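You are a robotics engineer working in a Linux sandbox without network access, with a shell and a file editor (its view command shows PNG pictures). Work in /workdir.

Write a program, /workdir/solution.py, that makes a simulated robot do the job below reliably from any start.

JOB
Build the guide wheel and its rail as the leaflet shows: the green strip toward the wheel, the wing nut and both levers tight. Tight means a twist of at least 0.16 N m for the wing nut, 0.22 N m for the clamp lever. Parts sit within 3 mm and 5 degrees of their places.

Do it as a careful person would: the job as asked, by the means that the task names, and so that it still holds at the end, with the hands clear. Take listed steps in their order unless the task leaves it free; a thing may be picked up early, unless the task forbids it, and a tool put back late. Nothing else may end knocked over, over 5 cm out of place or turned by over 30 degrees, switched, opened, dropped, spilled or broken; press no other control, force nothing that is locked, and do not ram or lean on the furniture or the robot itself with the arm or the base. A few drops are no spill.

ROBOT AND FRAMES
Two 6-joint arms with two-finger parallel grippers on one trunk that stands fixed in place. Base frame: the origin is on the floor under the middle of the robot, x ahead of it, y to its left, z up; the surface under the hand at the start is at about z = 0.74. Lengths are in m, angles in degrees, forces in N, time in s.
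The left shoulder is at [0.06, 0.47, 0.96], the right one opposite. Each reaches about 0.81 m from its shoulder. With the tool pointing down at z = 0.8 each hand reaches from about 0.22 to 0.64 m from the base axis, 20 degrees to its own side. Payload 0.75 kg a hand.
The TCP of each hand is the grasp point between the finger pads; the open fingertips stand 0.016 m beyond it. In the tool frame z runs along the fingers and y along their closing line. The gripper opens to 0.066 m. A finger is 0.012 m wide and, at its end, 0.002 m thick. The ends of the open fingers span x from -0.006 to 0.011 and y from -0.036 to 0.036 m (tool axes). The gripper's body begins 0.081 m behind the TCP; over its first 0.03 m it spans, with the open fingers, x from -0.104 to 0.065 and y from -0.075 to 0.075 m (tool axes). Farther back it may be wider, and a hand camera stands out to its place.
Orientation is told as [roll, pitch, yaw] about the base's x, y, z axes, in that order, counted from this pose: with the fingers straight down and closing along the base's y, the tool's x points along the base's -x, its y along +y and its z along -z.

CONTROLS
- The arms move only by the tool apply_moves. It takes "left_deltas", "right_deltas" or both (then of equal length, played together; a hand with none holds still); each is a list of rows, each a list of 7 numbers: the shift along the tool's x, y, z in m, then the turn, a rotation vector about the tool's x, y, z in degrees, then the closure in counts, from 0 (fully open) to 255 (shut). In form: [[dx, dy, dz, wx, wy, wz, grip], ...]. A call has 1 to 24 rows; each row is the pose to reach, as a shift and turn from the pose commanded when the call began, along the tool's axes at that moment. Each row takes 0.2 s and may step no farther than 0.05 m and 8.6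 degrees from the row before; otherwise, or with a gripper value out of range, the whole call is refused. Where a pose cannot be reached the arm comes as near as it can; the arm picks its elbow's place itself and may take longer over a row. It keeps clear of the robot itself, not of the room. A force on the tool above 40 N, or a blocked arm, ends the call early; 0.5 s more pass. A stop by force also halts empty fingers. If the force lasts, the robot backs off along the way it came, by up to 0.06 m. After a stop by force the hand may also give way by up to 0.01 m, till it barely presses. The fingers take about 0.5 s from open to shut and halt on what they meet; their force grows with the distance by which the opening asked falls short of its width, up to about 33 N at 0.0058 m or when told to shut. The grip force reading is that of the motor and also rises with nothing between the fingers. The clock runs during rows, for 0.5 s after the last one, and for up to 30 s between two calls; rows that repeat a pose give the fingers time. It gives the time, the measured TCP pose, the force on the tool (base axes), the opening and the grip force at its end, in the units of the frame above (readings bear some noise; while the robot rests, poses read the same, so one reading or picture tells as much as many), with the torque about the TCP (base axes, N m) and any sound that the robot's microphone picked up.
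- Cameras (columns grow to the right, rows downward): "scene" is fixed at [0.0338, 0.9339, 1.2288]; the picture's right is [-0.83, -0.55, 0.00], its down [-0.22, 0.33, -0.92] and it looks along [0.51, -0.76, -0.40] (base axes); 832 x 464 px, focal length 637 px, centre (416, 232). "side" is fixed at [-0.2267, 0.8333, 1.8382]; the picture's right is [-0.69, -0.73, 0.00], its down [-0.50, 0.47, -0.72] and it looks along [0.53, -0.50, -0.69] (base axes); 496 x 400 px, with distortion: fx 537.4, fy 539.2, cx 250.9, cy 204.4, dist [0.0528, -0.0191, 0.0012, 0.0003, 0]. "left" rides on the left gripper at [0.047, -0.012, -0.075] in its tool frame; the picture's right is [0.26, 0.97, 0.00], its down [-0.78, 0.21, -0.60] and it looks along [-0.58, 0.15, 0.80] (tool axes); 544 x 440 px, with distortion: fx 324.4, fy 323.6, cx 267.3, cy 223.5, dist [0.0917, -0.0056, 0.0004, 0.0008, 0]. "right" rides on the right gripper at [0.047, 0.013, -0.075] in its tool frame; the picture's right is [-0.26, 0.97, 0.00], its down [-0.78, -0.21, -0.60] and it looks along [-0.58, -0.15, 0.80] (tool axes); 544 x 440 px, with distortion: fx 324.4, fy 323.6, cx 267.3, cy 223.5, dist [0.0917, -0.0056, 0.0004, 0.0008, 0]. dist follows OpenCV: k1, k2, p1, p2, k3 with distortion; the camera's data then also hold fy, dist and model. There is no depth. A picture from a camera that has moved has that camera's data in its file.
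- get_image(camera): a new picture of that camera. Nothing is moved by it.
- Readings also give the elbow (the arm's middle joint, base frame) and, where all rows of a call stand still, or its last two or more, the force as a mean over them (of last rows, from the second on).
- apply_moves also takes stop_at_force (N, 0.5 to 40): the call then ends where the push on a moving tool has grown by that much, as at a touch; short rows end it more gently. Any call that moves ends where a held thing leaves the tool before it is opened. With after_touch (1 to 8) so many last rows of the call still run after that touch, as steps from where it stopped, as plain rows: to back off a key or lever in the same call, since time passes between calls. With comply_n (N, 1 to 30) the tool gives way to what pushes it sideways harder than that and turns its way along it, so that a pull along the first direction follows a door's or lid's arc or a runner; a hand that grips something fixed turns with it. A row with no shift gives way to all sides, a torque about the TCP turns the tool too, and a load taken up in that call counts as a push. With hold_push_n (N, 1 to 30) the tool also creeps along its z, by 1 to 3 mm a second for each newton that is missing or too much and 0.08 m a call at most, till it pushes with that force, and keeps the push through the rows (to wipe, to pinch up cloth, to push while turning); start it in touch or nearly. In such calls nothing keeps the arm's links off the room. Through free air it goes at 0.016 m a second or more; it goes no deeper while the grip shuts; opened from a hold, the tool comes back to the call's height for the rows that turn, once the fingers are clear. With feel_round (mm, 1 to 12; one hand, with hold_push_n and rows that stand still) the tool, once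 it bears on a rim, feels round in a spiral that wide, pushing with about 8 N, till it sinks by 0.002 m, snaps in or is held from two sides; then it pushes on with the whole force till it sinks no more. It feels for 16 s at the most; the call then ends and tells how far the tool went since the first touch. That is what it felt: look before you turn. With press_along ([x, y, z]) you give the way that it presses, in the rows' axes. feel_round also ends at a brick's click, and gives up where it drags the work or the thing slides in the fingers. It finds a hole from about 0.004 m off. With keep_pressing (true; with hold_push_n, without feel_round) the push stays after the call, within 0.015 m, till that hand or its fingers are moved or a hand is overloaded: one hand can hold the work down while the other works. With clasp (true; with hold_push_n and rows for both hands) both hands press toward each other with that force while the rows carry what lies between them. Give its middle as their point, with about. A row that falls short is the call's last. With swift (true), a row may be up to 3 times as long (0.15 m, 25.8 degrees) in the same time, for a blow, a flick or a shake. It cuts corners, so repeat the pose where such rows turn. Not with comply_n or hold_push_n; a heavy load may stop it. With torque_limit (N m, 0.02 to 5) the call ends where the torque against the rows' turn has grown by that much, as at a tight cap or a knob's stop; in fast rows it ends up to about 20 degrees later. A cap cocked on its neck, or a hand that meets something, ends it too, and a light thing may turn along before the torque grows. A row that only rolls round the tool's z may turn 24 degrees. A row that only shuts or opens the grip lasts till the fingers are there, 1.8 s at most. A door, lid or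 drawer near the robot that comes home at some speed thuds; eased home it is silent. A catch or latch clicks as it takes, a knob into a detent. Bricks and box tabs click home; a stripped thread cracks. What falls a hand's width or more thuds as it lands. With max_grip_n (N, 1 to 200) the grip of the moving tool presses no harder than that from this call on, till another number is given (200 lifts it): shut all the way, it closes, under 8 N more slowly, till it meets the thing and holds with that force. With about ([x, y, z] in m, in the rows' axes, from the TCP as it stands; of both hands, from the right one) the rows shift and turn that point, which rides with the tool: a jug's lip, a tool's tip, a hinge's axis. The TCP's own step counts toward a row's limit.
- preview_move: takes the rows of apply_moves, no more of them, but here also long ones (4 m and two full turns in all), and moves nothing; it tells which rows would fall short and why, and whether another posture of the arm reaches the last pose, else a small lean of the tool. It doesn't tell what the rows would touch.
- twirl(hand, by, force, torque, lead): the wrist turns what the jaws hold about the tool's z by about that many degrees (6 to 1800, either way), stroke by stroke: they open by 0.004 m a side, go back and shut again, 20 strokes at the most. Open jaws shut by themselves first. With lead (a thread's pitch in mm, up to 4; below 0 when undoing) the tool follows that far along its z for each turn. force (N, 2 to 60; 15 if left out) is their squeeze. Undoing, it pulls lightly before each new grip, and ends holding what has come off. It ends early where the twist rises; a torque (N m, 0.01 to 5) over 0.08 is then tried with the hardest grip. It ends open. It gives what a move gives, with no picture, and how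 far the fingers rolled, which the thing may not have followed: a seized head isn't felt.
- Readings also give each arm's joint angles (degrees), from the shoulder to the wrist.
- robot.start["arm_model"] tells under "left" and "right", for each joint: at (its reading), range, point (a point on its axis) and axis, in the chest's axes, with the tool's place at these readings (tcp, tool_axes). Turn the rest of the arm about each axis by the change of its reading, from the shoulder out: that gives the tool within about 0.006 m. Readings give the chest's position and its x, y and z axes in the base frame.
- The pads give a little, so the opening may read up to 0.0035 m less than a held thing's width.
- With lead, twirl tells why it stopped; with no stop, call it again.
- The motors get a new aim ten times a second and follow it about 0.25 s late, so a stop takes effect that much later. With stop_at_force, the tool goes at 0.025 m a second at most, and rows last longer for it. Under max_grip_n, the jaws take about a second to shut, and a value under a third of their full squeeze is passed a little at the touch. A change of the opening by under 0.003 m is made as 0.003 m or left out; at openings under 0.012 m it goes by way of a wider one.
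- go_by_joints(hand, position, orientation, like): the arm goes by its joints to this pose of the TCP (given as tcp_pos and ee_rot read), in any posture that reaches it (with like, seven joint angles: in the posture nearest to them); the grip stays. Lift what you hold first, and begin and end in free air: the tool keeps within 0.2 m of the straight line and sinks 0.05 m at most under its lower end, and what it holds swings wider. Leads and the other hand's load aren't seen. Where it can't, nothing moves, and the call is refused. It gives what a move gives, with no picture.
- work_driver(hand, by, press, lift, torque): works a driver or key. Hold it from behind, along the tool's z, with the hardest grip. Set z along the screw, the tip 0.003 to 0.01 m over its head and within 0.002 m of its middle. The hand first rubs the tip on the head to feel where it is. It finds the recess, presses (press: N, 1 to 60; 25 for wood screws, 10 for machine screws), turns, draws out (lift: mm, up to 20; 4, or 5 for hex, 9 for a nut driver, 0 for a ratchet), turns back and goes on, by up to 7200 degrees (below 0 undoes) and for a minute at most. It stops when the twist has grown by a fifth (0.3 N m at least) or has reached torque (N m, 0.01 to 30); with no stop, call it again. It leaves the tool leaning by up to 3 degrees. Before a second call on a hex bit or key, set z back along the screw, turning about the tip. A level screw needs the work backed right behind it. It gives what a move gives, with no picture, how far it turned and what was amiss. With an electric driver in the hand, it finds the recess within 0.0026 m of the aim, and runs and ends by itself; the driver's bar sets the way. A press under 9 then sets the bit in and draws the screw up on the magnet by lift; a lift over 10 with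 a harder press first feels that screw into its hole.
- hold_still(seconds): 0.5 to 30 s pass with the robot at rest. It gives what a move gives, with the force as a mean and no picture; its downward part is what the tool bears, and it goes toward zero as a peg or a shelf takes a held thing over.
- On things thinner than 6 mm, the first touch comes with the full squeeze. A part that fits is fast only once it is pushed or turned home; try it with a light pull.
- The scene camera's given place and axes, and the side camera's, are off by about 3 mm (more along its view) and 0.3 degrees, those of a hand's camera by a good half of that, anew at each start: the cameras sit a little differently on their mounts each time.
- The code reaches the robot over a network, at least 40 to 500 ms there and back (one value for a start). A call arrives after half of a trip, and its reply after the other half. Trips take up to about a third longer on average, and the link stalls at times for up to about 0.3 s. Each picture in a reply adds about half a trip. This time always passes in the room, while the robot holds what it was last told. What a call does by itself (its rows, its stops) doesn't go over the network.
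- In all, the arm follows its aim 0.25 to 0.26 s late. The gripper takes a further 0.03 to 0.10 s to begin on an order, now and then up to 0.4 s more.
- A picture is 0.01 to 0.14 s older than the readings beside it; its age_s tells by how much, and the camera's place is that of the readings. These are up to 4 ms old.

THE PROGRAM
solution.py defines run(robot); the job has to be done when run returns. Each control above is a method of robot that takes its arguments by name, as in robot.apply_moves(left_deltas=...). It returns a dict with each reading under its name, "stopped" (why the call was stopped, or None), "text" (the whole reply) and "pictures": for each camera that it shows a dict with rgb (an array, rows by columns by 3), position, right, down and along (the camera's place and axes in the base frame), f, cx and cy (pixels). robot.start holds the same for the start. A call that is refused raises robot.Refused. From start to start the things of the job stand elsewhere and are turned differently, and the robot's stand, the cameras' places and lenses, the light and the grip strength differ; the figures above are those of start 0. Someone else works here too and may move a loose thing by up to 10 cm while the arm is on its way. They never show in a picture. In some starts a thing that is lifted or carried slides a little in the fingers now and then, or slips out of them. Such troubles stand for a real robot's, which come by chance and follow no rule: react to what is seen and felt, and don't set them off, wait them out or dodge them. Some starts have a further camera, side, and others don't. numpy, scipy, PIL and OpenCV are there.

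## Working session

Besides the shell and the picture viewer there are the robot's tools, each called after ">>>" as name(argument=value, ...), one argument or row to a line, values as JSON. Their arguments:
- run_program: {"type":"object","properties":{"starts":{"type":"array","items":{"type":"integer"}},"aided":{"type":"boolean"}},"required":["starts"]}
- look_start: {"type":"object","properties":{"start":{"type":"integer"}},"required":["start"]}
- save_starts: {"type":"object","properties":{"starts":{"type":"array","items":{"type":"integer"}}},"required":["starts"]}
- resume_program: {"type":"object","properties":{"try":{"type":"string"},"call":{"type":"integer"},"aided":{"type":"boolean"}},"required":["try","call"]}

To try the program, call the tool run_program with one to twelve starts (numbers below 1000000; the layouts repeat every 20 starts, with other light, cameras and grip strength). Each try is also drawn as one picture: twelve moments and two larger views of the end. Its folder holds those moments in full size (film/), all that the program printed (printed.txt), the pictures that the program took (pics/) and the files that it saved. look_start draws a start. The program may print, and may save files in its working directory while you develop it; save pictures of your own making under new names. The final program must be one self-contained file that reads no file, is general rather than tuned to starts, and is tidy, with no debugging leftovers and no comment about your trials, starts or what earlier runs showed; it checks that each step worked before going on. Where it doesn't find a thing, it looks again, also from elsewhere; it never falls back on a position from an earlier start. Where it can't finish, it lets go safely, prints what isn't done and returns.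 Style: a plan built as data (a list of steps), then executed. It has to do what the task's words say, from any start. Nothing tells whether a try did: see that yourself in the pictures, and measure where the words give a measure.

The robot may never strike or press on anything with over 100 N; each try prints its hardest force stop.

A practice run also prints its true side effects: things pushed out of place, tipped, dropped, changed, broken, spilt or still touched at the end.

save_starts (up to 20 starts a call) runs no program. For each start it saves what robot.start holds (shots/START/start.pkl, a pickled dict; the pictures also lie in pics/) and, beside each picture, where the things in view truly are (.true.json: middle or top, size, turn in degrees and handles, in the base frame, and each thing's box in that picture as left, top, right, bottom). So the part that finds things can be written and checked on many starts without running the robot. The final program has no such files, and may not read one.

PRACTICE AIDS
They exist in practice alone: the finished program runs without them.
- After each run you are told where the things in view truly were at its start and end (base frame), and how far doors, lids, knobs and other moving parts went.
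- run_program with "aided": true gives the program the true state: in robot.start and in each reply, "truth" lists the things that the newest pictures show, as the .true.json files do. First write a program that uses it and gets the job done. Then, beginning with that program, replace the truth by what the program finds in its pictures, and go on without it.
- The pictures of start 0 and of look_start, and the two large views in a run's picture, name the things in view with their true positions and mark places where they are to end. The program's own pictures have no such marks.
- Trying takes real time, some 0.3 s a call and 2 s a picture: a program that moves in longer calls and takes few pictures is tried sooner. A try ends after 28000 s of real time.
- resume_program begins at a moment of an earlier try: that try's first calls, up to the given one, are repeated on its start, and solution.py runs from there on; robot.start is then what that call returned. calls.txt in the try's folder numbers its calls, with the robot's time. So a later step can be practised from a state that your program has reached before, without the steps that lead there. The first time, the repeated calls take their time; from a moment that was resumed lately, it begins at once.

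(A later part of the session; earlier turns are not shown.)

View /workdir/out/a.png

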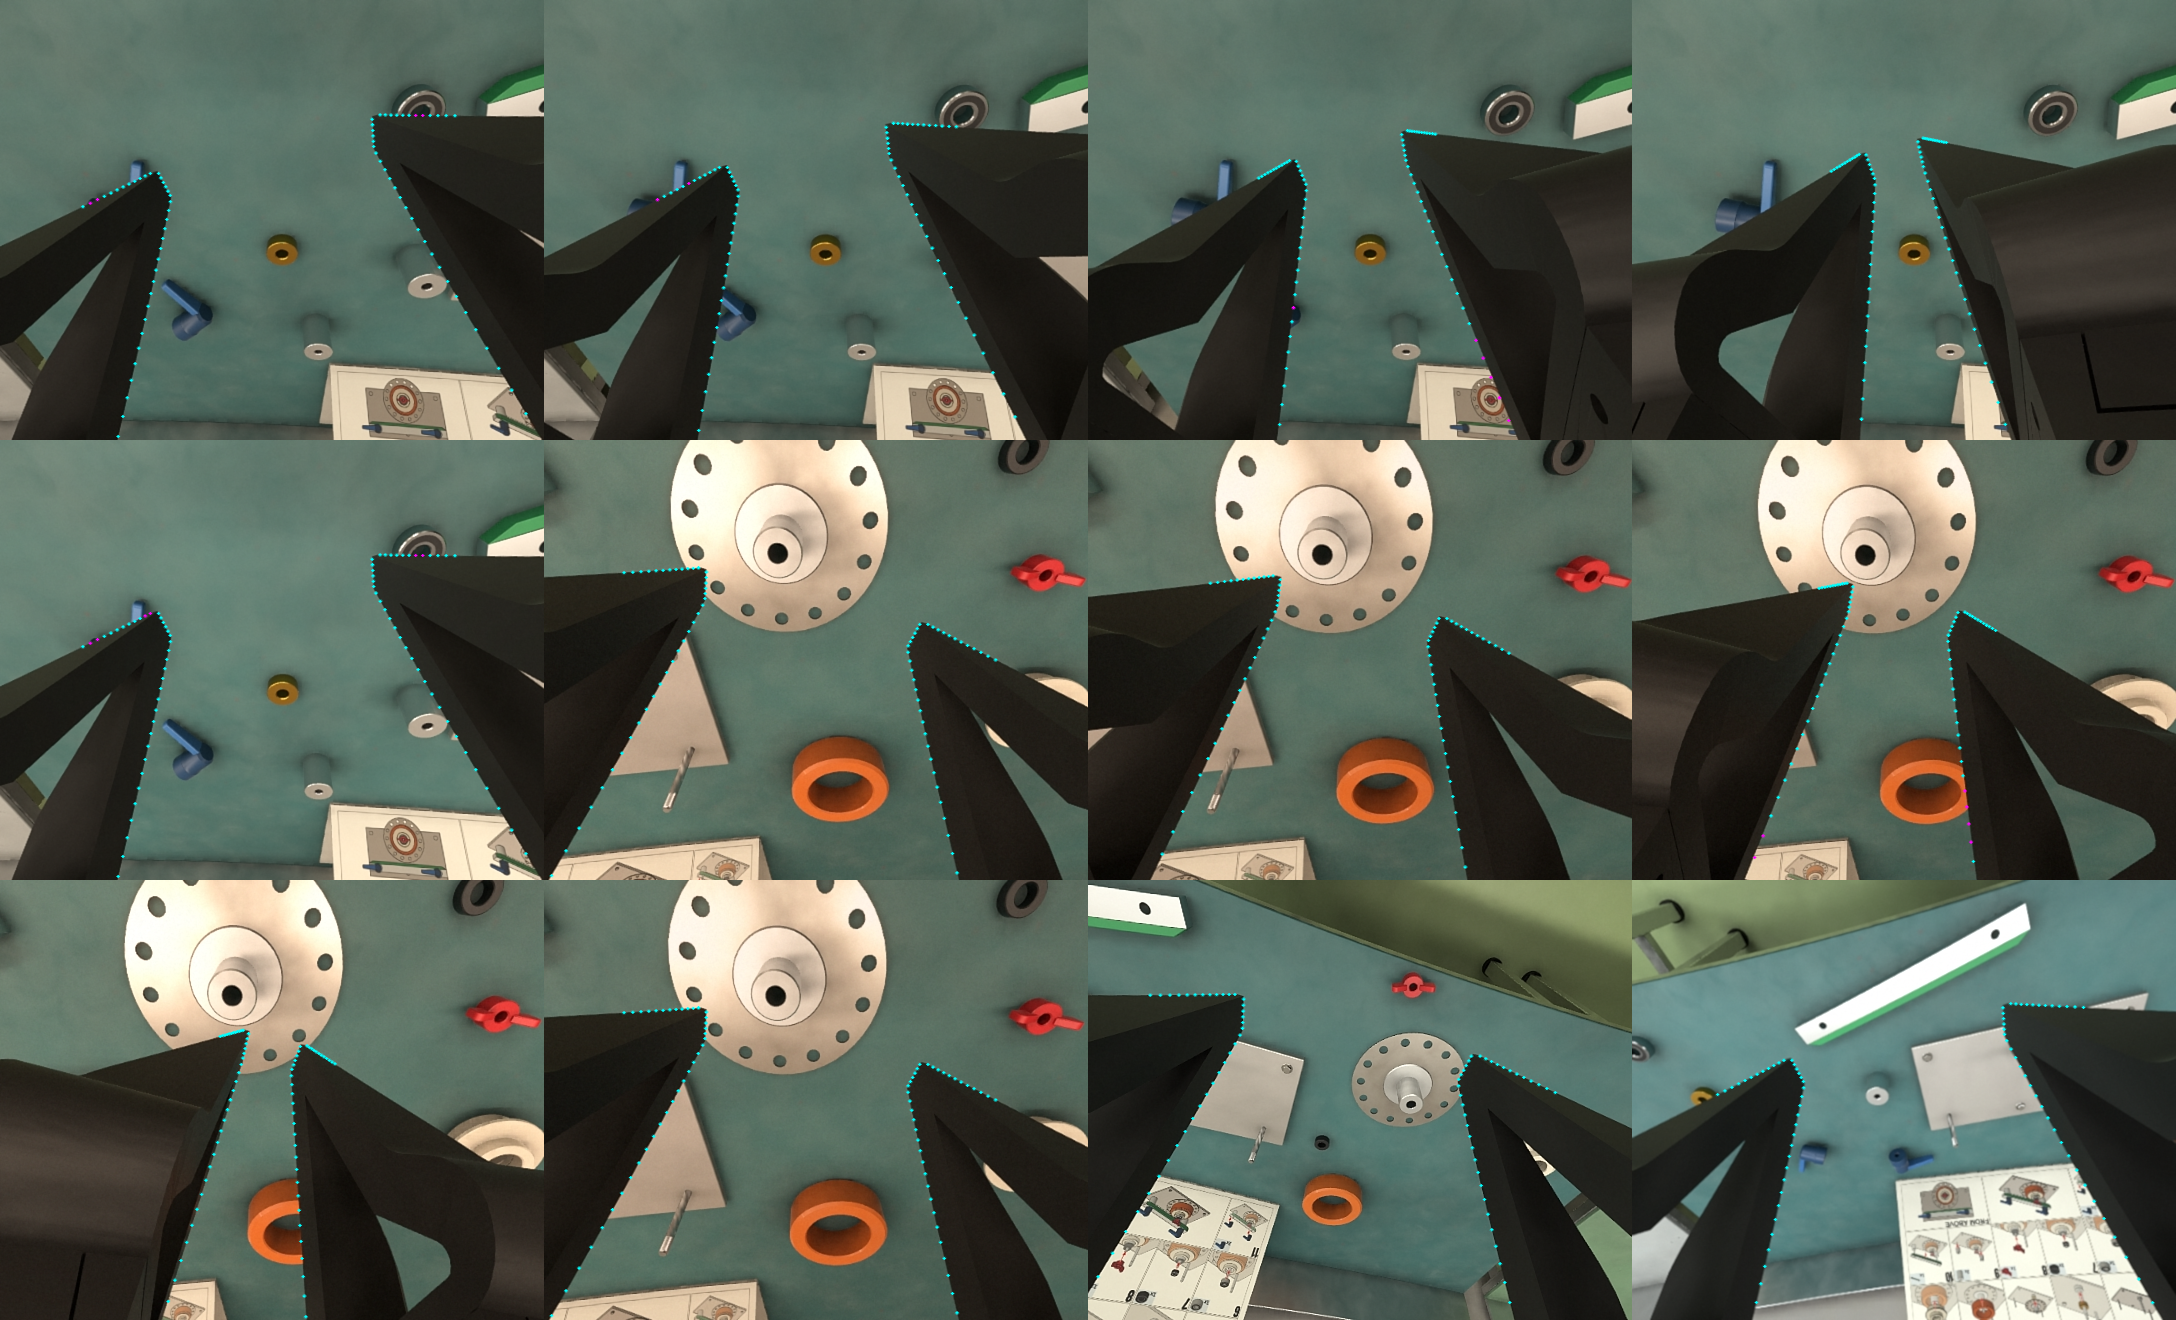

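```bash
cd /workdir; ls; ls src dev; wc -l src/* dev/*; cat src/a_base.py
```

```text
dev
out
pics
runs
shots
solution.py
src
start0
dev:
__pycache__
an1.py
an2.py
axles.pkl
cam.py
em1.py
em2.py
em3.py
em4.py
fg1.py
fx1.py
fx2.py
fx3.py
fx4.py
fx5.py
harness.py
kin.py
lib0.py
lib1.py
pl1.py
poses0.pkl
poses14.pkl
poses8.pkl
sheet.py
sv1.py
sv2.py
sv3.py
vis0.py

src:
__pycache__
a_base.py
b_arm.py
      0 src/__pycache__
    165 src/a_base.py
    188 src/b_arm.py
      0 dev/__pycache__
     18 dev/an1.py
     19 dev/an2.py
      1 dev/axles.pkl
     27 dev/cam.py
     29 dev/em1.py
     40 dev/em2.py
     14 dev/em3.py
     34 dev/em4.py
     38 dev/fg1.py
     25 dev/fx1.py
     28 dev/fx2.py
     45 dev/fx3.py
     50 dev/fx4.py
     49 dev/fx5.py
      4 dev/harness.py
     45 dev/kin.py
     44 dev/lib0.py
     42 dev/lib1.py
     29 dev/pl1.py
    333 dev/poses0.pkl
    268 dev/poses14.pkl
    279 dev/poses8.pkl
     14 dev/sheet.py
     20 dev/sv1.py
      7 dev/sv2.py
     23 dev/sv3.py
     88 dev/vis0.py
   1966 total
"""Builds the guide wheel and its rail with two arms, guided by the hand cameras."""
import itertools

import cv2
import numpy as np

MM = 1e-3
DEG = np.pi / 180
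UP = np.array([0.0, 0.0, 1.0])
HANDS = ("left", "right")


class Trouble(Exception):
    """A step did not work out."""


# ---------------------------------------------------------------- poses

def rx(a):
    c, s = np.cos(a), np.sin(a)
    return np.array([[1, 0, 0], [0, c, -s], [0, s, c]])


def ry(a):
    c, s = np.cos(a), np.sin(a)
    return np.array([[c, 0, s], [0, 1, 0], [-s, 0, c]])


def rz(a):
    c, s = np.cos(a), np.sin(a)
    return np.array([[c, -s, 0], [s, c, 0], [0, 0, 1]])


def rot(vector):
    return cv2.Rodrigues(np.array(vector, float))[0]


def rotvec(R):
    v = np.array([R[2, 1] - R[1, 2], R[0, 2] - R[2, 0], R[1, 0] - R[0, 1]]) / 2
    sine, cosine = np.linalg.norm(v), (np.trace(R) - 1) / 2
    if cosine < -0.9:
        return cv2.Rodrigues(np.ascontiguousarray(R))[0].ravel()
    return v * np.arctan2(sine, cosine) / max(sine, 1e-12)


def pose(p=(0, 0, 0), R=np.eye(3)):
    T = np.eye(4)
    T[:3, :3], T[:3, 3] = R, p
    return T


def inv(T):
    return pose(-T[:3, :3].T @ T[:3, 3], T[:3, :3].T)


def put(T, points):
    return np.asarray(points, float) @ T[:3, :3].T + T[:3, 3]


def moved(T, shift):
    return pose(T[:3, 3] + shift, T[:3, :3])


def raised(T, height):
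    return moved(T, UP * height)


def twisted(T, twist):
    """T turned about its own origin by twist[:3] and shifted by twist[3:], in base axes."""
    return pose(T[:3, 3] + twist[3:], rot(twist[:3]) @ T[:3, :3])


def twist_to(A, B):
    return np.r_[rotvec(B[:3, :3] @ A[:3, :3].T), B[:3, 3] - A[:3, 3]]


def carried(lever):
    """Maps a twist about one point to the same twist about the point that lies lever from it."""
    M = np.eye(6)
    M[3:, :3] = np.cross(np.eye(3), lever).T
    return M


def unit(v):
    return np.asarray(v, float) / (np.linalg.norm(v, axis=-1, keepdims=True) + 1e-12)


def wrap(angle, period=2 * np.pi):
    return (angle + period / 2) % period - period / 2


def yaw_of(T):
    return np.arctan2(T[1, 0], T[0, 0])


def tilt_of(T):
    return np.arccos(np.clip(T[2, 2], -1, 1))


def spread(turn, shift):
    """Covariance of a twist from standard deviations in degrees and millimetres."""
    return np.diag(np.r_[np.ones(3) * turn * DEG, np.ones(3) * shift * MM] ** 2)


# ---------------------------------------------------------------- arm geometry

TOOL_DOWN = np.diag([-1.0, 1.0, -1.0])
FLANGE = np.array([[0, 0, 1.0], [0, 1, 0], [-1, 0, 0]])
UPPER_ARM, FOREARM, HAND = np.array([0.05955, 0, 0.3]), 0.3, 0.1997
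REACH = 0.598
JOINT_LOW = np.array([-170, -100, -80, -170, -100, -170]) * DEG
JOINT_HIGH = np.array([170, 66, 80, 170, 121, 170]) * DEG
JAW = 0.066
CAMERA_MOUNT = {"left": pose([0.04715, -0.01246, -0.0753], rot([-0.5447, -0.4193, 1.2642])),
                "right": pose([0.04715, 0.01246, -0.0753], rot([-0.4488, -0.5830, 1.7603]))}


def chain(shoulder, q):
    """Tool pose, joint axes and points on them."""
    R1 = rz(q[0])
    R2 = R1 @ ry(q[1])
    R3 = R2 @ ry(q[2])
    R5 = R3 @ rx(q[3]) @ ry(q[4])
    elbow = shoulder + R2 @ UPPER_ARM
    wrist = elbow + FOREARM * R3[:, 0]
    axes = np.array([UP, R1[:, 1], R1[:, 1], R3[:, 0], R5[:, 1], R5[:, 0]])
    points = np.array([shoulder, shoulder, elbow, wrist, wrist, wrist])
    return pose(wrist + HAND * R5[:, 0], R5 @ rx(q[5]) @ FLANGE), axes, points


def jacobian(axes, points, at):
    return np.vstack([axes.T, np.cross(axes, at - points).T])


def postures(shoulder, T, reach):
    """Both wrist solutions for a tool pose, elbow up; none if it is out of reach."""
    w = T[:3, 3] - HAND * T[:3, 2] - shoulder
    out, span, upper = np.hypot(w[0], w[1]), np.linalg.norm(w), np.linalg.norm(UPPER_ARM)
    if not 0.12 < span < reach:
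        return []
    rise = np.arctan2(w[2], out) + np.arccos((upper ** 2 + span ** 2 - FOREARM ** 2) / (2 * upper * span))
    q0 = np.arctan2(w[1], w[0])
    q1 = np.pi / 2 - rise - np.arctan2(UPPER_ARM[0], UPPER_ARM[2])
    q2 = np.arctan2(upper * np.sin(rise) - w[2], out - upper * np.cos(rise)) - q1
    M = (rz(q0) @ ry(q1 + q2)).T @ T[:3, :3] @ FLANGE.T
    q3, q4, q5 = np.arctan2(M[1, 0], -M[2, 0]), np.arccos(np.clip(M[0, 0], -1, 1)), np.arctan2(M[0, 1], M[0, 2])
    return [np.array([q0, q1, q2, q3, q4, q5]), np.array([q0, q1, q2, wrap(q3 + np.pi), -q4, wrap(q5 + np.pi)])]


def weight_arms(axes, points, T):
    """Lever arms that the weights of upper arm, forearm and hand have about each joint."""
    down = np.cross(axes, UP)
    return np.c_[(down @ (points[2] - points[1])) * [1, 1, 0, 0, 0, 0],
                 (down @ (points[3] - points[2])) * [1, 1, 1, 0, 0, 0],
                 down @ (T[:3, 3] - points[3])]


def euler(R):
    M = R @ TOOL_DOWN
    return np.array([np.arctan2(M[2, 1], M[2, 2]), -np.arcsin(np.clip(M[2, 0], -1, 1)), np.arctan2(M[1, 0], M[0, 0])])


def leaning(azimuth, lean):
    """Tool axes with the fingers closing level and pointing lean away from straight down, toward azimuth."""
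    return rz(azimuth) @ ry(-lean) @ TOOL_DOWNwc: src/__pycache__: Is a directory
wc: dev/__pycache__: Is a directory
```

```bash
cd /workdir; cat src/b_arm.py; cat solution.py; cat dev/harness.py
```

```text
from a_base import *  # DEV


# ---------------------------------------------------------------- moving the arms

# Joint servos: degrees of sag per metre of lever arm, at rest, per N m of load, and their friction band.
SAG = np.array([[0, 0, 0], [-2.6, -2.3, -1.35], [0, -2.0, -0.45], [0, 0, -3.0], [0, 0, -1.05], [0, 0, 0]]) * DEG
SAG_AT_REST = np.array([0, 0.15, 0.12, 0, 0, 0]) * DEG
SOFTNESS = np.array([0.22, 0.35, 0.3, 1.4, 0.8, 1.0]) * DEG
BAND = np.array([0.1, 0.08, 0.3, 0.15, 0.22, 0.15]) * DEG
BAND_UNDER_LOAD = np.array([0, 1.27, 0.3, 0, 0, 0]) * DEG
# What is unknown about an arm: joint zeros, flex under its own weight, and how its camera sits.
UNKNOWN = np.r_[[3 * DEG] * 6, [0.6 * DEG] * 4, [0.2 * DEG] * 3, [1.7 * MM] * 3]


class Arm:
    """One arm: its readings, its calibration, and commands that allow for sag and friction."""

    def __init__(self, rig, side):
        self.rig, self.side = rig, side
        self.sign = 1 if side == "left" else -1
        start = rig.robot.start
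        self.shoulder = np.add(start["chest position"], start["arm_model"][side]["point"][1])
        self.errors = np.zeros(len(UNKNOWN))
        self.trim = np.zeros(6)
        self.way = np.zeros(6)
        self.load = 0.0
        self.closure = 0
        self.held = None
        self.read(start)
        self.aim = self.q.copy()
        self.command = chain(self.shoulder, self.q)[0]

    def read(self, reply):
        """Takes the readings in; the joint angles are refined with the finer pose readings."""
        side, flip = self.side, -self.sign
        a = np.radians(reply[side + "_joint angles"])
        coarse = np.array([flip * a[0], a[1], a[3] - np.pi / 2, flip * a[4], a[5], flip * a[6]])
        roll, pitch, yaw = np.radians(reply[side + "_ee_rot"])
        told = pose(reply[side + "_tcp_pos"], rz(yaw) @ ry(pitch) @ rx(roll) @ TOOL_DOWN)
        T, axes, points = chain(self.shoulder, coarse)
        weight = np.r_[[1 / 8e-4] * 3, [1e4] * 6, [1 / 6e-4] * 6]
        elbow = jacobian(axes, points, points[2])[3:] * [1, 1, 0, 0, 0, 0]
        A = np.vstack([jacobian(axes, points, T[:3, 3]), elbow, np.eye(6)])
        b = np.r_[twist_to(T, told), reply[side + "_elbow"] - points[2], np.zeros(6)]
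        self.q = coarse + np.linalg.lstsq(A * weight[:, None], b * weight, rcond=None)[0]
        self.opening = reply[side + "_grip_width"]
        self.force, self.torque = np.array(reply[side + "_force"]), np.array(reply[side + "_torque"])

    def error_terms(self, q):
        """Maps the first ten unknowns to joint errors."""
        T, axes, points = chain(self.shoulder, q)
        arms = weight_arms(axes, points, T).sum(1)
        return np.c_[np.eye(6), np.diag(arms)[:, 1:5]]

    def true_joints(self, q):
        return q + self.error_terms(q) @ self.errors[:10]

    def tool_at(self, q):
        return chain(self.shoulder, self.true_joints(q))[0]

    @property
    def tool(self):
        return self.tool_at(self.q)

    @property
    def mount(self):
        return twisted(CAMERA_MOUNT[self.side], self.errors[10:])

    def camera_at(self, q):
        """Camera pose at joint readings q, and how it changes with the unknowns."""
        T, axes, points = chain(self.shoulder, self.true_joints(q))
        camera = T @ self.mount
        by_joints = jacobian(axes, points, camera[:3, 3])
        return camera, np.c_[by_joints @ self.error_terms(q), np.kron(np.eye(2), T[:3, :3])], by_joints

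    def solutions(self, T, reach=REACH):
        found = [q - self.error_terms(q) @ self.errors[:10] for q in postures(self.shoulder, T, reach)]
        return [q for q in found if (q > JOINT_LOW).all() and (q < JOINT_HIGH).all()]

    def joints_for(self, T, near, reach=REACH + 4 * MM):
        found = self.solutions(T, reach)
        q = min(found, key=lambda q: np.abs(q - near).sum(), default=None)
        if q is None:
            raise Trouble(f"the {self.side} arm cannot reach a pose")
        return q

    def lead(self, q, way):
        """The pose to command so that joints that travel the given way come to rest at q."""
        T, axes, points = chain(self.shoulder, q)
        arms = weight_arms(axes, points, T)
        borne = self.load * jacobian(axes, points, T[:3, 3])[5]
        band = BAND + BAND_UNDER_LOAD * np.abs(arms.sum(1))
        return q + (SAG * arms).sum(1) + SAG_AT_REST + SOFTNESS * borne + band * way + self.trim

    def go(self, q):
        """Goes by the joints, through free air."""
        self.way = np.sign(q - self.q)
        self.trim *= np.exp(-np.abs(q - self.aim).sum() / 0.5)
        c = self.lead(q, self.way)
        T, flip = chain(self.shoulder, c)[0], -self.sign
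        like = np.degrees([flip * c[0], c[1], 0, c[2] + np.pi / 2, flip * c[3], c[4], flip * c[5]])
        self.rig.call("go_by_joints", hand=self.side, position=T[:3, 3].tolist(),
                      orientation=np.degrees(euler(T[:3, :3])).tolist(), like=like.tolist())
        self.aim, self.command = q.copy(), T

    def through(self, poses):
        """Joint readings for a row of tool poses."""
        path = [self.aim]
        for T in poses:
            path.append(self.joints_for(T, path[-1]))
        return path[1:]

    def line(self, goal, step=20 * MM, turn=6 * DEG):
        """Poses on the straight way from the last aim to goal."""
        start = self.tool_at(self.aim)
        twist = twist_to(start, goal)
        n = int(max(np.linalg.norm(twist[3:]) / step, np.linalg.norm(twist[:3]) / turn)) + 1
        return [twisted(start, twist * (i + 1) / n) for i in range(n)]

    def commands(self, path):
        """Poses to command for a path of joint readings."""
        out, last = [], self.q if len(path) == 1 else self.aim
        for q in path:
            travel = q - last
            self.way = np.where(np.abs(travel) > 0.02 * DEG, np.sign(travel), self.way)
            out.append(chain(self.shoulder, self.lead(q, self.way))[0])
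            last = q
        self.aim = path[-1].copy()
        return out

    def rows(self, commands):
        base, self.command = inv(self.command), commands[-1]
        steps = [base @ T for T in commands]
        return [[*T[:3, 3].tolist(), *np.degrees(rotvec(T[:3, :3])).tolist(), self.closure] for T in steps]

    def play(self, poses, **options):
        return self.rig.play({self: self.through(poses)}, **options)

    def slide(self, goal, step=20 * MM, **options):
        return self.play(self.line(goal, step), **options)

    def learn(self, gain=0.7):
        self.trim = np.clip(self.trim + gain * (self.aim - self.q), -1.2 * DEG, 1.2 * DEG)

    def settle(self, goal, within=0.6 * MM, height=2.5 * MM, point=(0, 0, 0), tries=8):
        """Corrects in free air till the given point of the tool is where goal wants it."""
        for _ in range(tries):
            miss = put(goal, point) - put(self.tool, point)
            if np.hypot(*miss[:2]) < within and abs(miss[2]) < height:
                break
            self.learn()
            self.play([goal])
        return put(goal, point) - put(self.tool, point)

    def jaws(self, opening):
        self.closure = int(round(255 * np.clip(1 - opening / JAW, 0, 1)))
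        self.rig.call("apply_moves", **{self.side + "_deltas": self.rows([self.command] * 3)})


class Rig:
    """The robot's controls, with both arms kept up to date."""

    def __init__(self, robot):
        self.robot = robot
        self.arms = {side: Arm(self, side) for side in HANDS}

    def call(self, control, **arguments):
        try:
            reply = getattr(self.robot, control)(**arguments)
        except self.robot.Refused as refusal:
            raise Trouble(f"{control} was refused: {refusal}") from None
        if "left_tcp_pos" in reply:
            for arm in self.arms.values():
                arm.read(reply)
        return reply

    def play(self, paths, **options):
        """Plays joint paths of equal length together; tells why they were stopped, if they were."""
        commands = {arm: arm.commands(path) for arm, path in paths.items()}
        for i in range(0, max(map(len, paths.values())), 24):
            rows = {arm.side + "_deltas": arm.rows(poses[i:i + 24]) for arm, poses in commands.items()}
            stopped = self.call("apply_moves", **rows, **options)["stopped"]
            if stopped:
                for arm in paths:
                    arm.go(arm.q)
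                return stopped
        return None
import sys; sys.path.insert(0,'/workdir/dev')
from harness import *
from b_arm import *
def run(robot):
    rig=Rig(robot); rng=np.random.default_rng(1); E={0:[],1:[]}; out=open('res.txt','w')
    for h,arm in rig.arms.items():
        sg=arm.sign
        def nudge(d): rig.call('apply_moves',**{h+'_deltas':arm.rows([moved(arm.command,d)])})
        for i in range(16):
            while 1:
                p=np.array([rng.uniform(.45,.62),sg*rng.uniform(0.02,.2),rng.uniform(.92,.95)]); d=p-arm.shoulder
                T=pose(p,leaning(np.arctan2(d[1],d[0])+rng.uniform(-.4,.4),rng.uniform(25,45)*DEG))
                q=arm.solutions(raised(T,.03))
                if q and abs(q[0][4])>.3: break
            Z=rz(np.arctan2(d[1],d[0]))
            arm.go(q[0]); arm.slide(T,10*MM); e=[(T[:3,3]-arm.tool[:3,3])*1e3]
            dz=-.002*(i%2)
            for k in range(6):
                m=T[:3,3]-arm.tool[:3,3]; m[2]=0; m=m@Z; m=Z@np.where(abs(m)>.0003,m,0); T=raised(T,dz)
                nudge(m+UP*dz); e.append((T[:3,3]-arm.tool[:3,3])*1e3)
            for k in range(2):
                T=raised(T,-.005); nudge(-.005*UP); e.append((T[:3,3]-arm.tool[:3,3])*1e3)
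            e=np.array(e)@Z; E[i%2].append(e); print(h[0],i%2,*e.round(1),file=out)
        arm.go(arm.solutions(pose([.3,sg*.45,1],TOOL_DOWN))[0])
    print(np.hstack([np.sqrt((np.array(E[k])**2).mean(0)) for k in E]))
import sys,pickle,time
sys.path.insert(0,'/workdir/src'); sys.path.insert(0,'/workdir/dev')
import numpy as np
np.set_printoptions(precision=2,suppress=True,linewidth=200)
```

```bash
cd /workdir; cat dev/vis0.py; cat dev/fx5.py; cat dev/em4.py
```

```text
import numpy as np, cv2, json, pickle, glob, os
from lib1 import *
from cam import load, save, Rc
def rot(v): return cv2.Rodrigues(np.asarray(v,float))[0]
class Pic:
    def __init__(s,p,hand=None):
        s.rgb=p['rgb']; s.img=cv2.GaussianBlur(p['rgb'].astype(np.float32),(0,0),0.7); s.hand=hand
        s.R=Rc(p).T; s.t=np.array(p['position'],float)
        s.f=np.array([p['f'],p.get('fy',p['f'])]); s.c=np.array([p['cx'],p['cy']]); s.d=np.array(p.get('dist',np.zeros(5)),float)
        s.h,s.w=s.rgb.shape[:2]
        g=cv2.GaussianBlur(s.img.max(2),(0,0),1.5)
        dark=cv2.morphologyEx((g<0.55*np.median(g[:150,150:400]))|(g<48) if False else (g<58).astype(np.uint8),cv2.MORPH_OPEN,np.ones((7,7),np.uint8))
        s.mask=cv2.dilate(dark,np.ones((9,9),np.uint8))>0 if hand else np.zeros(g.shape,bool)
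    def pix(s,C):
        z=np.maximum(C[:,2],1e-3); x=C[:,0]/z; y=C[:,1]/z; r=np.minimum(x*x+y*y,4); k1,k2,p1,p2,k3=s.d
        m=1+r*(k1+r*(k2+r*k3))
        return np.c_[x*m+2*p1*x*y+p2*(r+2*x*x),y*m+p1*(r+2*y*y)+2*p2*x*y]*s.f+s.c
    def proj(s,X,R=None,t=None):
        if R is None: R,t=s.R,s.t
        return s.pix((np.reshape(X,(-1,3))-t)@R)
def seg(a,b,n):
    a=np.array(a,float);b=np.array(b,float); u=(np.arange(n)+.5)/n
    return a+np.outer(u,b-a),np.tile((b-a)/np.linalg.norm(b-a),(n,1))
def arc(c,r,n,a0=0,a1=2*np.pi):
    a=a0+(a1-a0)*(np.arange(n)+.5)/n
    return np.array(c)+r*np.c_[np.cos(a),np.sin(a),0*a],np.c_[-np.sin(a),np.cos(a),0*a]
def sides(eye,xy,r,z0,z1,n):
    d=eye[:2]-xy; a=np.arctan2(d[1],d[0]); b=np.arccos(min(1,r/np.linalg.norm(d)))
    p=xy+r*np.array([np.cos(a+b),np.sin(a+b)]); q=xy+r*np.array([np.cos(a-b),np.sin(a-b)])
    return [seg([*p,z0],[*p,z1],n),seg([*q,z1],[*q,z0],n)]
def far(eye,xy,r,z,n,half=1.3,near=False):
    d=xy-eye[:2]; a=np.arctan2(d[1],d[0])+near*np.pi
    return arc([*xy,z],r,n,a-half,a+half)
def profiles(pic,uv,nrm,L):
    s=np.arange(-L-1,L+1.01,0.5); tg=np.c_[-nrm[:,1],nrm[:,0]]; acc=0
    for k in (-1.5,0,1.5):
        P=(uv[:,None]+s[None,:,None]*nrm[:,None]+k*tg[:,None]).astype(np.float32)
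        acc=acc+cv2.remap(pic.img,P[...,0],P[...,1],cv2.INTER_LINEAR,borderMode=cv2.BORDER_REPLICATE)
    m=cv2.remap(pic.mask.astype(np.uint8),P[...,0],P[...,1],cv2.INTER_NEAREST,borderValue=1)[:,1:-1]>0
    g=(acc[:,2:]-acc[:,:-2])/3; g[m]=0
    return s[1:-1],g
def match(pic,uv,nrm,kind,sig):
    "kind: rows of colour weights along the outward normal; zero row = any edge"
    L=int(np.ceil(3*sig))+1; s,g=profiles(pic,uv,nrm,L)
    sc=np.where(np.abs(kind).sum(1)[:,None]>0,np.einsum('nlc,nc->nl',g,kind),np.linalg.norm(g,axis=2)/1.7)
    pk=(sc[:,1:-1]>=sc[:,:-2])&(sc[:,1:-1]>sc[:,2:])&(sc[:,1:-1]>2.5)
    val=np.where(pk,sc[:,1:-1]*np.exp(-0.5*(s[1:-1]/(1.5*sig))**2),0); i=val.argmax(1)+1; n=np.arange(len(uv))
    a,b,c=sc[n,i-1],sc[n,i],sc[n,i+1]
    off=s[i]+0.25*(a-c)/np.minimum(a-2*b+c,-1e-6)
    return np.where(val.max(1)>0,off,0),np.where(val.max(1)>0,np.minimum(b/10,1),0)
ANY=[0,0,0]; RED=[-1,0,0]
def edges(parts):
    P=np.vstack([p[0][0] for p in parts]); T=np.vstack([p[0][1] for p in parts])
    K=np.vstack([np.tile(p[1],(len(p[0][0]),1)) for p in parts]).astype(float); I=np.concatenate([np.full(len(p[0][0]),i) for i,p in enumerate(parts)])
    return P,T,K,I
def fit(pics,model,x0,sd,sigs=(8,5,3,2,1.2,1,0.8),mean=None,active=None):
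    "model(x,i)->(P,T,K,I,R,t)"
    x=np.array(x0,float); mean=x.copy() if mean is None else mean; sd=np.array(sd,float); n=len(x)
    for sig in sigs:
        H=np.diag(1/sd**2); b=(mean-x)/sd**2; info=[]
        for i,pic in enumerate(pics):
            P,T,K,I,R,t=model(x,i); uv=pic.proj(P,R,t); tg=pic.proj(P+1e-4*T,R,t)-uv; tg/=np.linalg.norm(tg,axis=1)[:,None]+1e-12
            nrm=np.c_[-tg[:,1],tg[:,0]]
            ok=(((P-t)@R)[:,2]>0.02)&(uv[:,0]>2)&(uv[:,0]<pic.w-3)&(uv[:,1]>2)&(uv[:,1]<pic.h-3)
            uv[~ok]=5; ok&=~pic.mask[uv[:,1].astype(int),uv[:,0].astype(int)]
            off,w=match(pic,uv,nrm,K,sig); w=w*ok/(1+(off/sig)**2)**2
            J=np.zeros((len(P),n))
            for k in (range(n) if active is None else active(i)):
                y=x.copy(); y[k]+=1e-5; Pk,_,_,_,Rk,tk=model(y,i); J[:,k]=((pic.proj(Pk,Rk,tk)-uv)*nrm).sum(1)/1e-5*ok
            W=w/max(sig,1)**2; H+=J.T@(J*W[:,None]); b+=J.T@(W*off); info.append((uv,nrm,off,w,ok,I))
        x+=np.linalg.solve(H,b)
    return x,np.linalg.inv(H),info
def draw(pic,info,s=2):
    im=cv2.resize(pic.rgb,None,fx=s,fy=s,interpolation=cv2.INTER_CUBIC); uv,nrm,off,w,ok,I=info
    for p,ww,o in zip(uv,w,ok):
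        if o: cv2.circle(im,tuple(((p+.5)*s*16-8).astype(int)),16,(0,255,255) if ww>0.3 else (255,0,255),-1,cv2.LINE_AA,4)
    return im
def sheet(ims,cols,name='/workdir/out/a.png'):
    ims=list(ims)
    while len(ims)%cols: ims.append(ims[0]*0)
    save(name,np.vstack([np.hstack(ims[k:k+cols]) for k in range(0,len(ims),cols)]))
def runpics(run):
    out=[]
    for f in sorted(glob.glob(f'/workdir/runs/{run}/pics/*.png'),key=lambda x:int(os.path.basename(x).split('_')[0])):
        n,c=os.path.basename(f)[:-4].split('_')
        if n!='000':
            p=Pic(load(f),c if c in('left','right') else None); p.name=n; out.append(p)
    return out
from vis0 import *
import sys
ax=pickle.load(open('axles.pkl','rb'))
names='x0 x1 yc w sx syl syr zs za rc zc zsh rs rt rb nb rtop rth zp0'.split()
D0=np.array([-.0346,.1344,0,.14945,.105,.115,.115,.079,.126,.015,.021,.107,.00585,.0042,.0015,1.5,.0032,.0038,.008]); zp=0.008
def onplate(eye,P):
    Q=eye+(P-eye)*((zp-eye[2])/(P[:,2]-eye[2]))[:,None]; return np.minimum(np.minimum(Q[:,0]+.035,.135-Q[:,0]),.15-abs(Q[:,1]))
def fixture(D,eye,posts=True,eye0=None):
    x0,x1,yc,w,sx,syl,syr,zs,za,rc,zc,zsh,rs,rt,rb,nb,rtop,rth,zp0=D; y0,y1=yc-w,yc+w
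    c=np.array([[x0+rb,y0+rb,zp-rb],[x1-rb,y0+rb,zp-rb],[x1-rb,y1-rb,zp-rb],[x0+rb,y1-rb,zp-rb]]); E=[]
    for i,n in enumerate((30,50,30,50)):
        a,b=c[i],c[(i+1)%4]; t=(b-a)/np.linalg.norm(b-a); o=np.array([t[1],-t[0],0]); v=eye-a
        ang=np.arctan2(v@o,v[2])+np.pi/2
        if ang>np.pi/2: ang=np.pi/2+(nb-np.pi/2)*min(1,(ang-np.pi/2)/.3)
        s=rb*(np.sin(ang)*o+[0,0,np.cos(ang)]); E.append((seg(a+s,b+s,n),RED))
    if posts:
        o=np.zeros(2); UPK=[.4,.4,.4]
        E+=[(e,UPK) for e in sides(eye,o,rs,zc+.015,zsh,16)]
        for s in (syl,-syr):
            o=np.array([sx,s]); E+=[(e,UPK) for e in sides(eye,o,rt,zp+.003,zs-.02,10)]
    P,T,K,I=edges(E); m=onplate(eye,P)
    bad=(I>3)&np.where(K[:,0]>0,m<.004,m>-.004); K[bad]=1e-9
    return P,T,K,I
def campose(pic,x): return rot(x[:3])@pic.R, pic.t+x[3:6]-pic.O
if __name__=='__main__':
  for s in map(int,sys.argv[1:]):
    pics=runpics('008_start%d'%s); X=[]; keep=[]
    if s==0: pp=runpics('004_start0'); pics+=[pp[i] for i in (0,1,2,3,5,13,14,15,16)]
    for pic in pics:
        pic.O=np.r_[ax[s] if s else [.538,.02],.74]
        def model(x,i):
            R,t=campose(pic,x); return *fixture(D0,t,post),R,t
        best=None
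        for k in range(4):
            x0=np.zeros(6) if k==0 else np.r_[np.random.randn(3)*.035,0,0,0]; post=False
            x,C,info=fit([pic],model,x0,[.05]*3+[.008]*3,sigs=(16,16,12,8,5,3,2),mean=np.zeros(6)); post=True
            x,C,info=fit([pic],model,x,[.05]*3+[.008]*3,sigs=(6,5,3,2,1),mean=np.zeros(6))
            m=info[0][5]<4; sc=info[0][3][m].sum()
            if best is None or sc>best[0]: best=sc,x,sc/info[0][4][m].sum()
            if best[2]>.8: break
        X.append(best[1])
    n=len(D0)
    def model(x,i):
        R,t=campose(pics[i],x[n+6*i:]); return *fixture(x[:n],t),R,t
    x0=np.r_[D0,np.ravel(X)]; sd=[.003]*n; sd[3]=1e-6; sd[15]=.3; sd[14]=1e-5
    x,C,info=fit(pics,model,x0,sd+([.05]*3+[.01]*3)*len(pics),sigs=(3,2,2,1.5,1,1,.8,.8),mean=np.r_[D0,np.zeros(6*len(pics))],active=lambda i:list(range(n))+list(range(n+6*i,n+6*i+6)))
    print(s,dict(zip(names,(x[:n]*1e3).round(2).tolist())))
    pickle.dump([(p.name,p.hand,p.R,p.t,campose(p,x[n+6*i:])[0],campose(p,x[n+6*i:])[1],C[n+6*i:n+6*i+6,n+6*i:n+6*i+6],info[i][3].sum()/info[i][4].sum()) for i,p in enumerate(pics)],open('poses%d.pkl'%s,'wb'))
    if s==0: sheet([draw(p,i,2)[:660,200:900] for p,i in list(zip(pics,info))[-9:-3]],3)
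from em2 import *
D=[]
for k,s in enumerate((0,8,14)):
    d,M=data(s)
    for m in d: m['k']=k; m['a']=2*k+(m['h']=='right')
    D+=d
MR={h:Rot.from_matrix([m['mR'] for m in D if m['h']==h]).mean().as_matrix() for h in SH}
print({h:np.round(Rot.from_matrix(MR[h]).as_rotvec(),4).tolist() for h in MR})
MT={'left':np.array([.04715,-.01246,-.0753]),'right':np.array([.04715,.01246,-.0753])}
def sk(v): return np.array([[0,-v[2],v[1]],[v[2],0,-v[0]],[-v[1],v[0],0]])
def feats(m,mode):
    g=m['g']; F=np.zeros((6,19))
    if mode>0: F[1,0]=g[1,0];F[1,1]=g[1,2];F[1,2]=g[1,3];F[2,3]=g[2,2];F[2,4]=g[2,3];F[3,5]=g[3,3];F[4,6]=g[4,3]
    if mode==2: F[:,7:13]=np.diag(m['tau']*.1)
    if mode==3: F[:,13:]=np.diag(.1*np.tanh((m['c']-m['q0'])/.002))
    return F
for key,mode in (('q',0),('q',1),('q0',0),('q0',1),('q0',2),('q0',3)):
    n=103; x=np.zeros(n); sd=np.r_[[.1]*19,([.05]*6+[.003]*3+[.002]*3)*6,[.02,.02,.003,.01]*3]
    for it in range(8):
        H=np.diag(1/sd**2); b=-x/sd**2; cost=0; raw=[]
        for m in D:
            ia=19+12*m['a']; ib=91+4*m['k']; a=x[ia:ia+12]; B=x[ib:ib+4]; F=feats(m,mode); h=m['h']
            P,Q,axs,pt=chain(h,m[key]+a[:6]+F@x[:19]); Rw=Q@rot(a[6:9])@MR[h]; tw=P+Q@(MT[h]+a[9:]); O=np.r_[ax[m['s']],.74]+B[:3]; Z=rz(B[3])
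            r=np.r_[Rot.from_matrix(Z@m['R']@Rw.T).as_rotvec(),Z@m['t']+O-tw]
            J=np.zeros((6,n)); Jq=np.vstack([axs.T,np.cross(axs,tw-pt).T]); J[:,ia:ia+6]=Jq; J[:,:19]=Jq@F; J[:3,ia+6:ia+9]=Q; J[3:,ia+9:ia+12]=Q; J[3:,ib:ib+3]=-np.eye(3); J[:,ib+3]=-np.r_[0,0,1,np.cross([0,0,1],tw-O)]
            W=np.linalg.inv(m['C']*1+np.diag([.0005]*3+[.00015]*3)**2); c=r@W@r; w=1/(1+c/12) if it>1 else 1; cost+=12*np.log(1+c/12)
            H+=w*J.T@W@J; b+=w*J.T@W@r
            raw.append(np.r_[np.degrees(r[:3]),r[3:]*1e3,1e3*(r[3:]+np.cross(r[:3],O+[.05,0,.02]-tw))])
        x+=np.linalg.solve(H,b)
    e=np.sqrt(np.diag(np.linalg.inv(H)))
    print(key,mode,'cost',round(cost,1),'mad',1.48*np.median(np.abs(raw),0)); 
    if mode: print('  G ',np.degrees(x[:19]),'\n  sd',np.degrees(e[:19]))
    if mode==1:
        A=x[19:91].reshape(6,12); print(np.c_[np.degrees(A[:,:9]),A[:,9:]*1e3]); print(x[91:].reshape(3,4)*[1e3,1e3,1e3,57.3])
```

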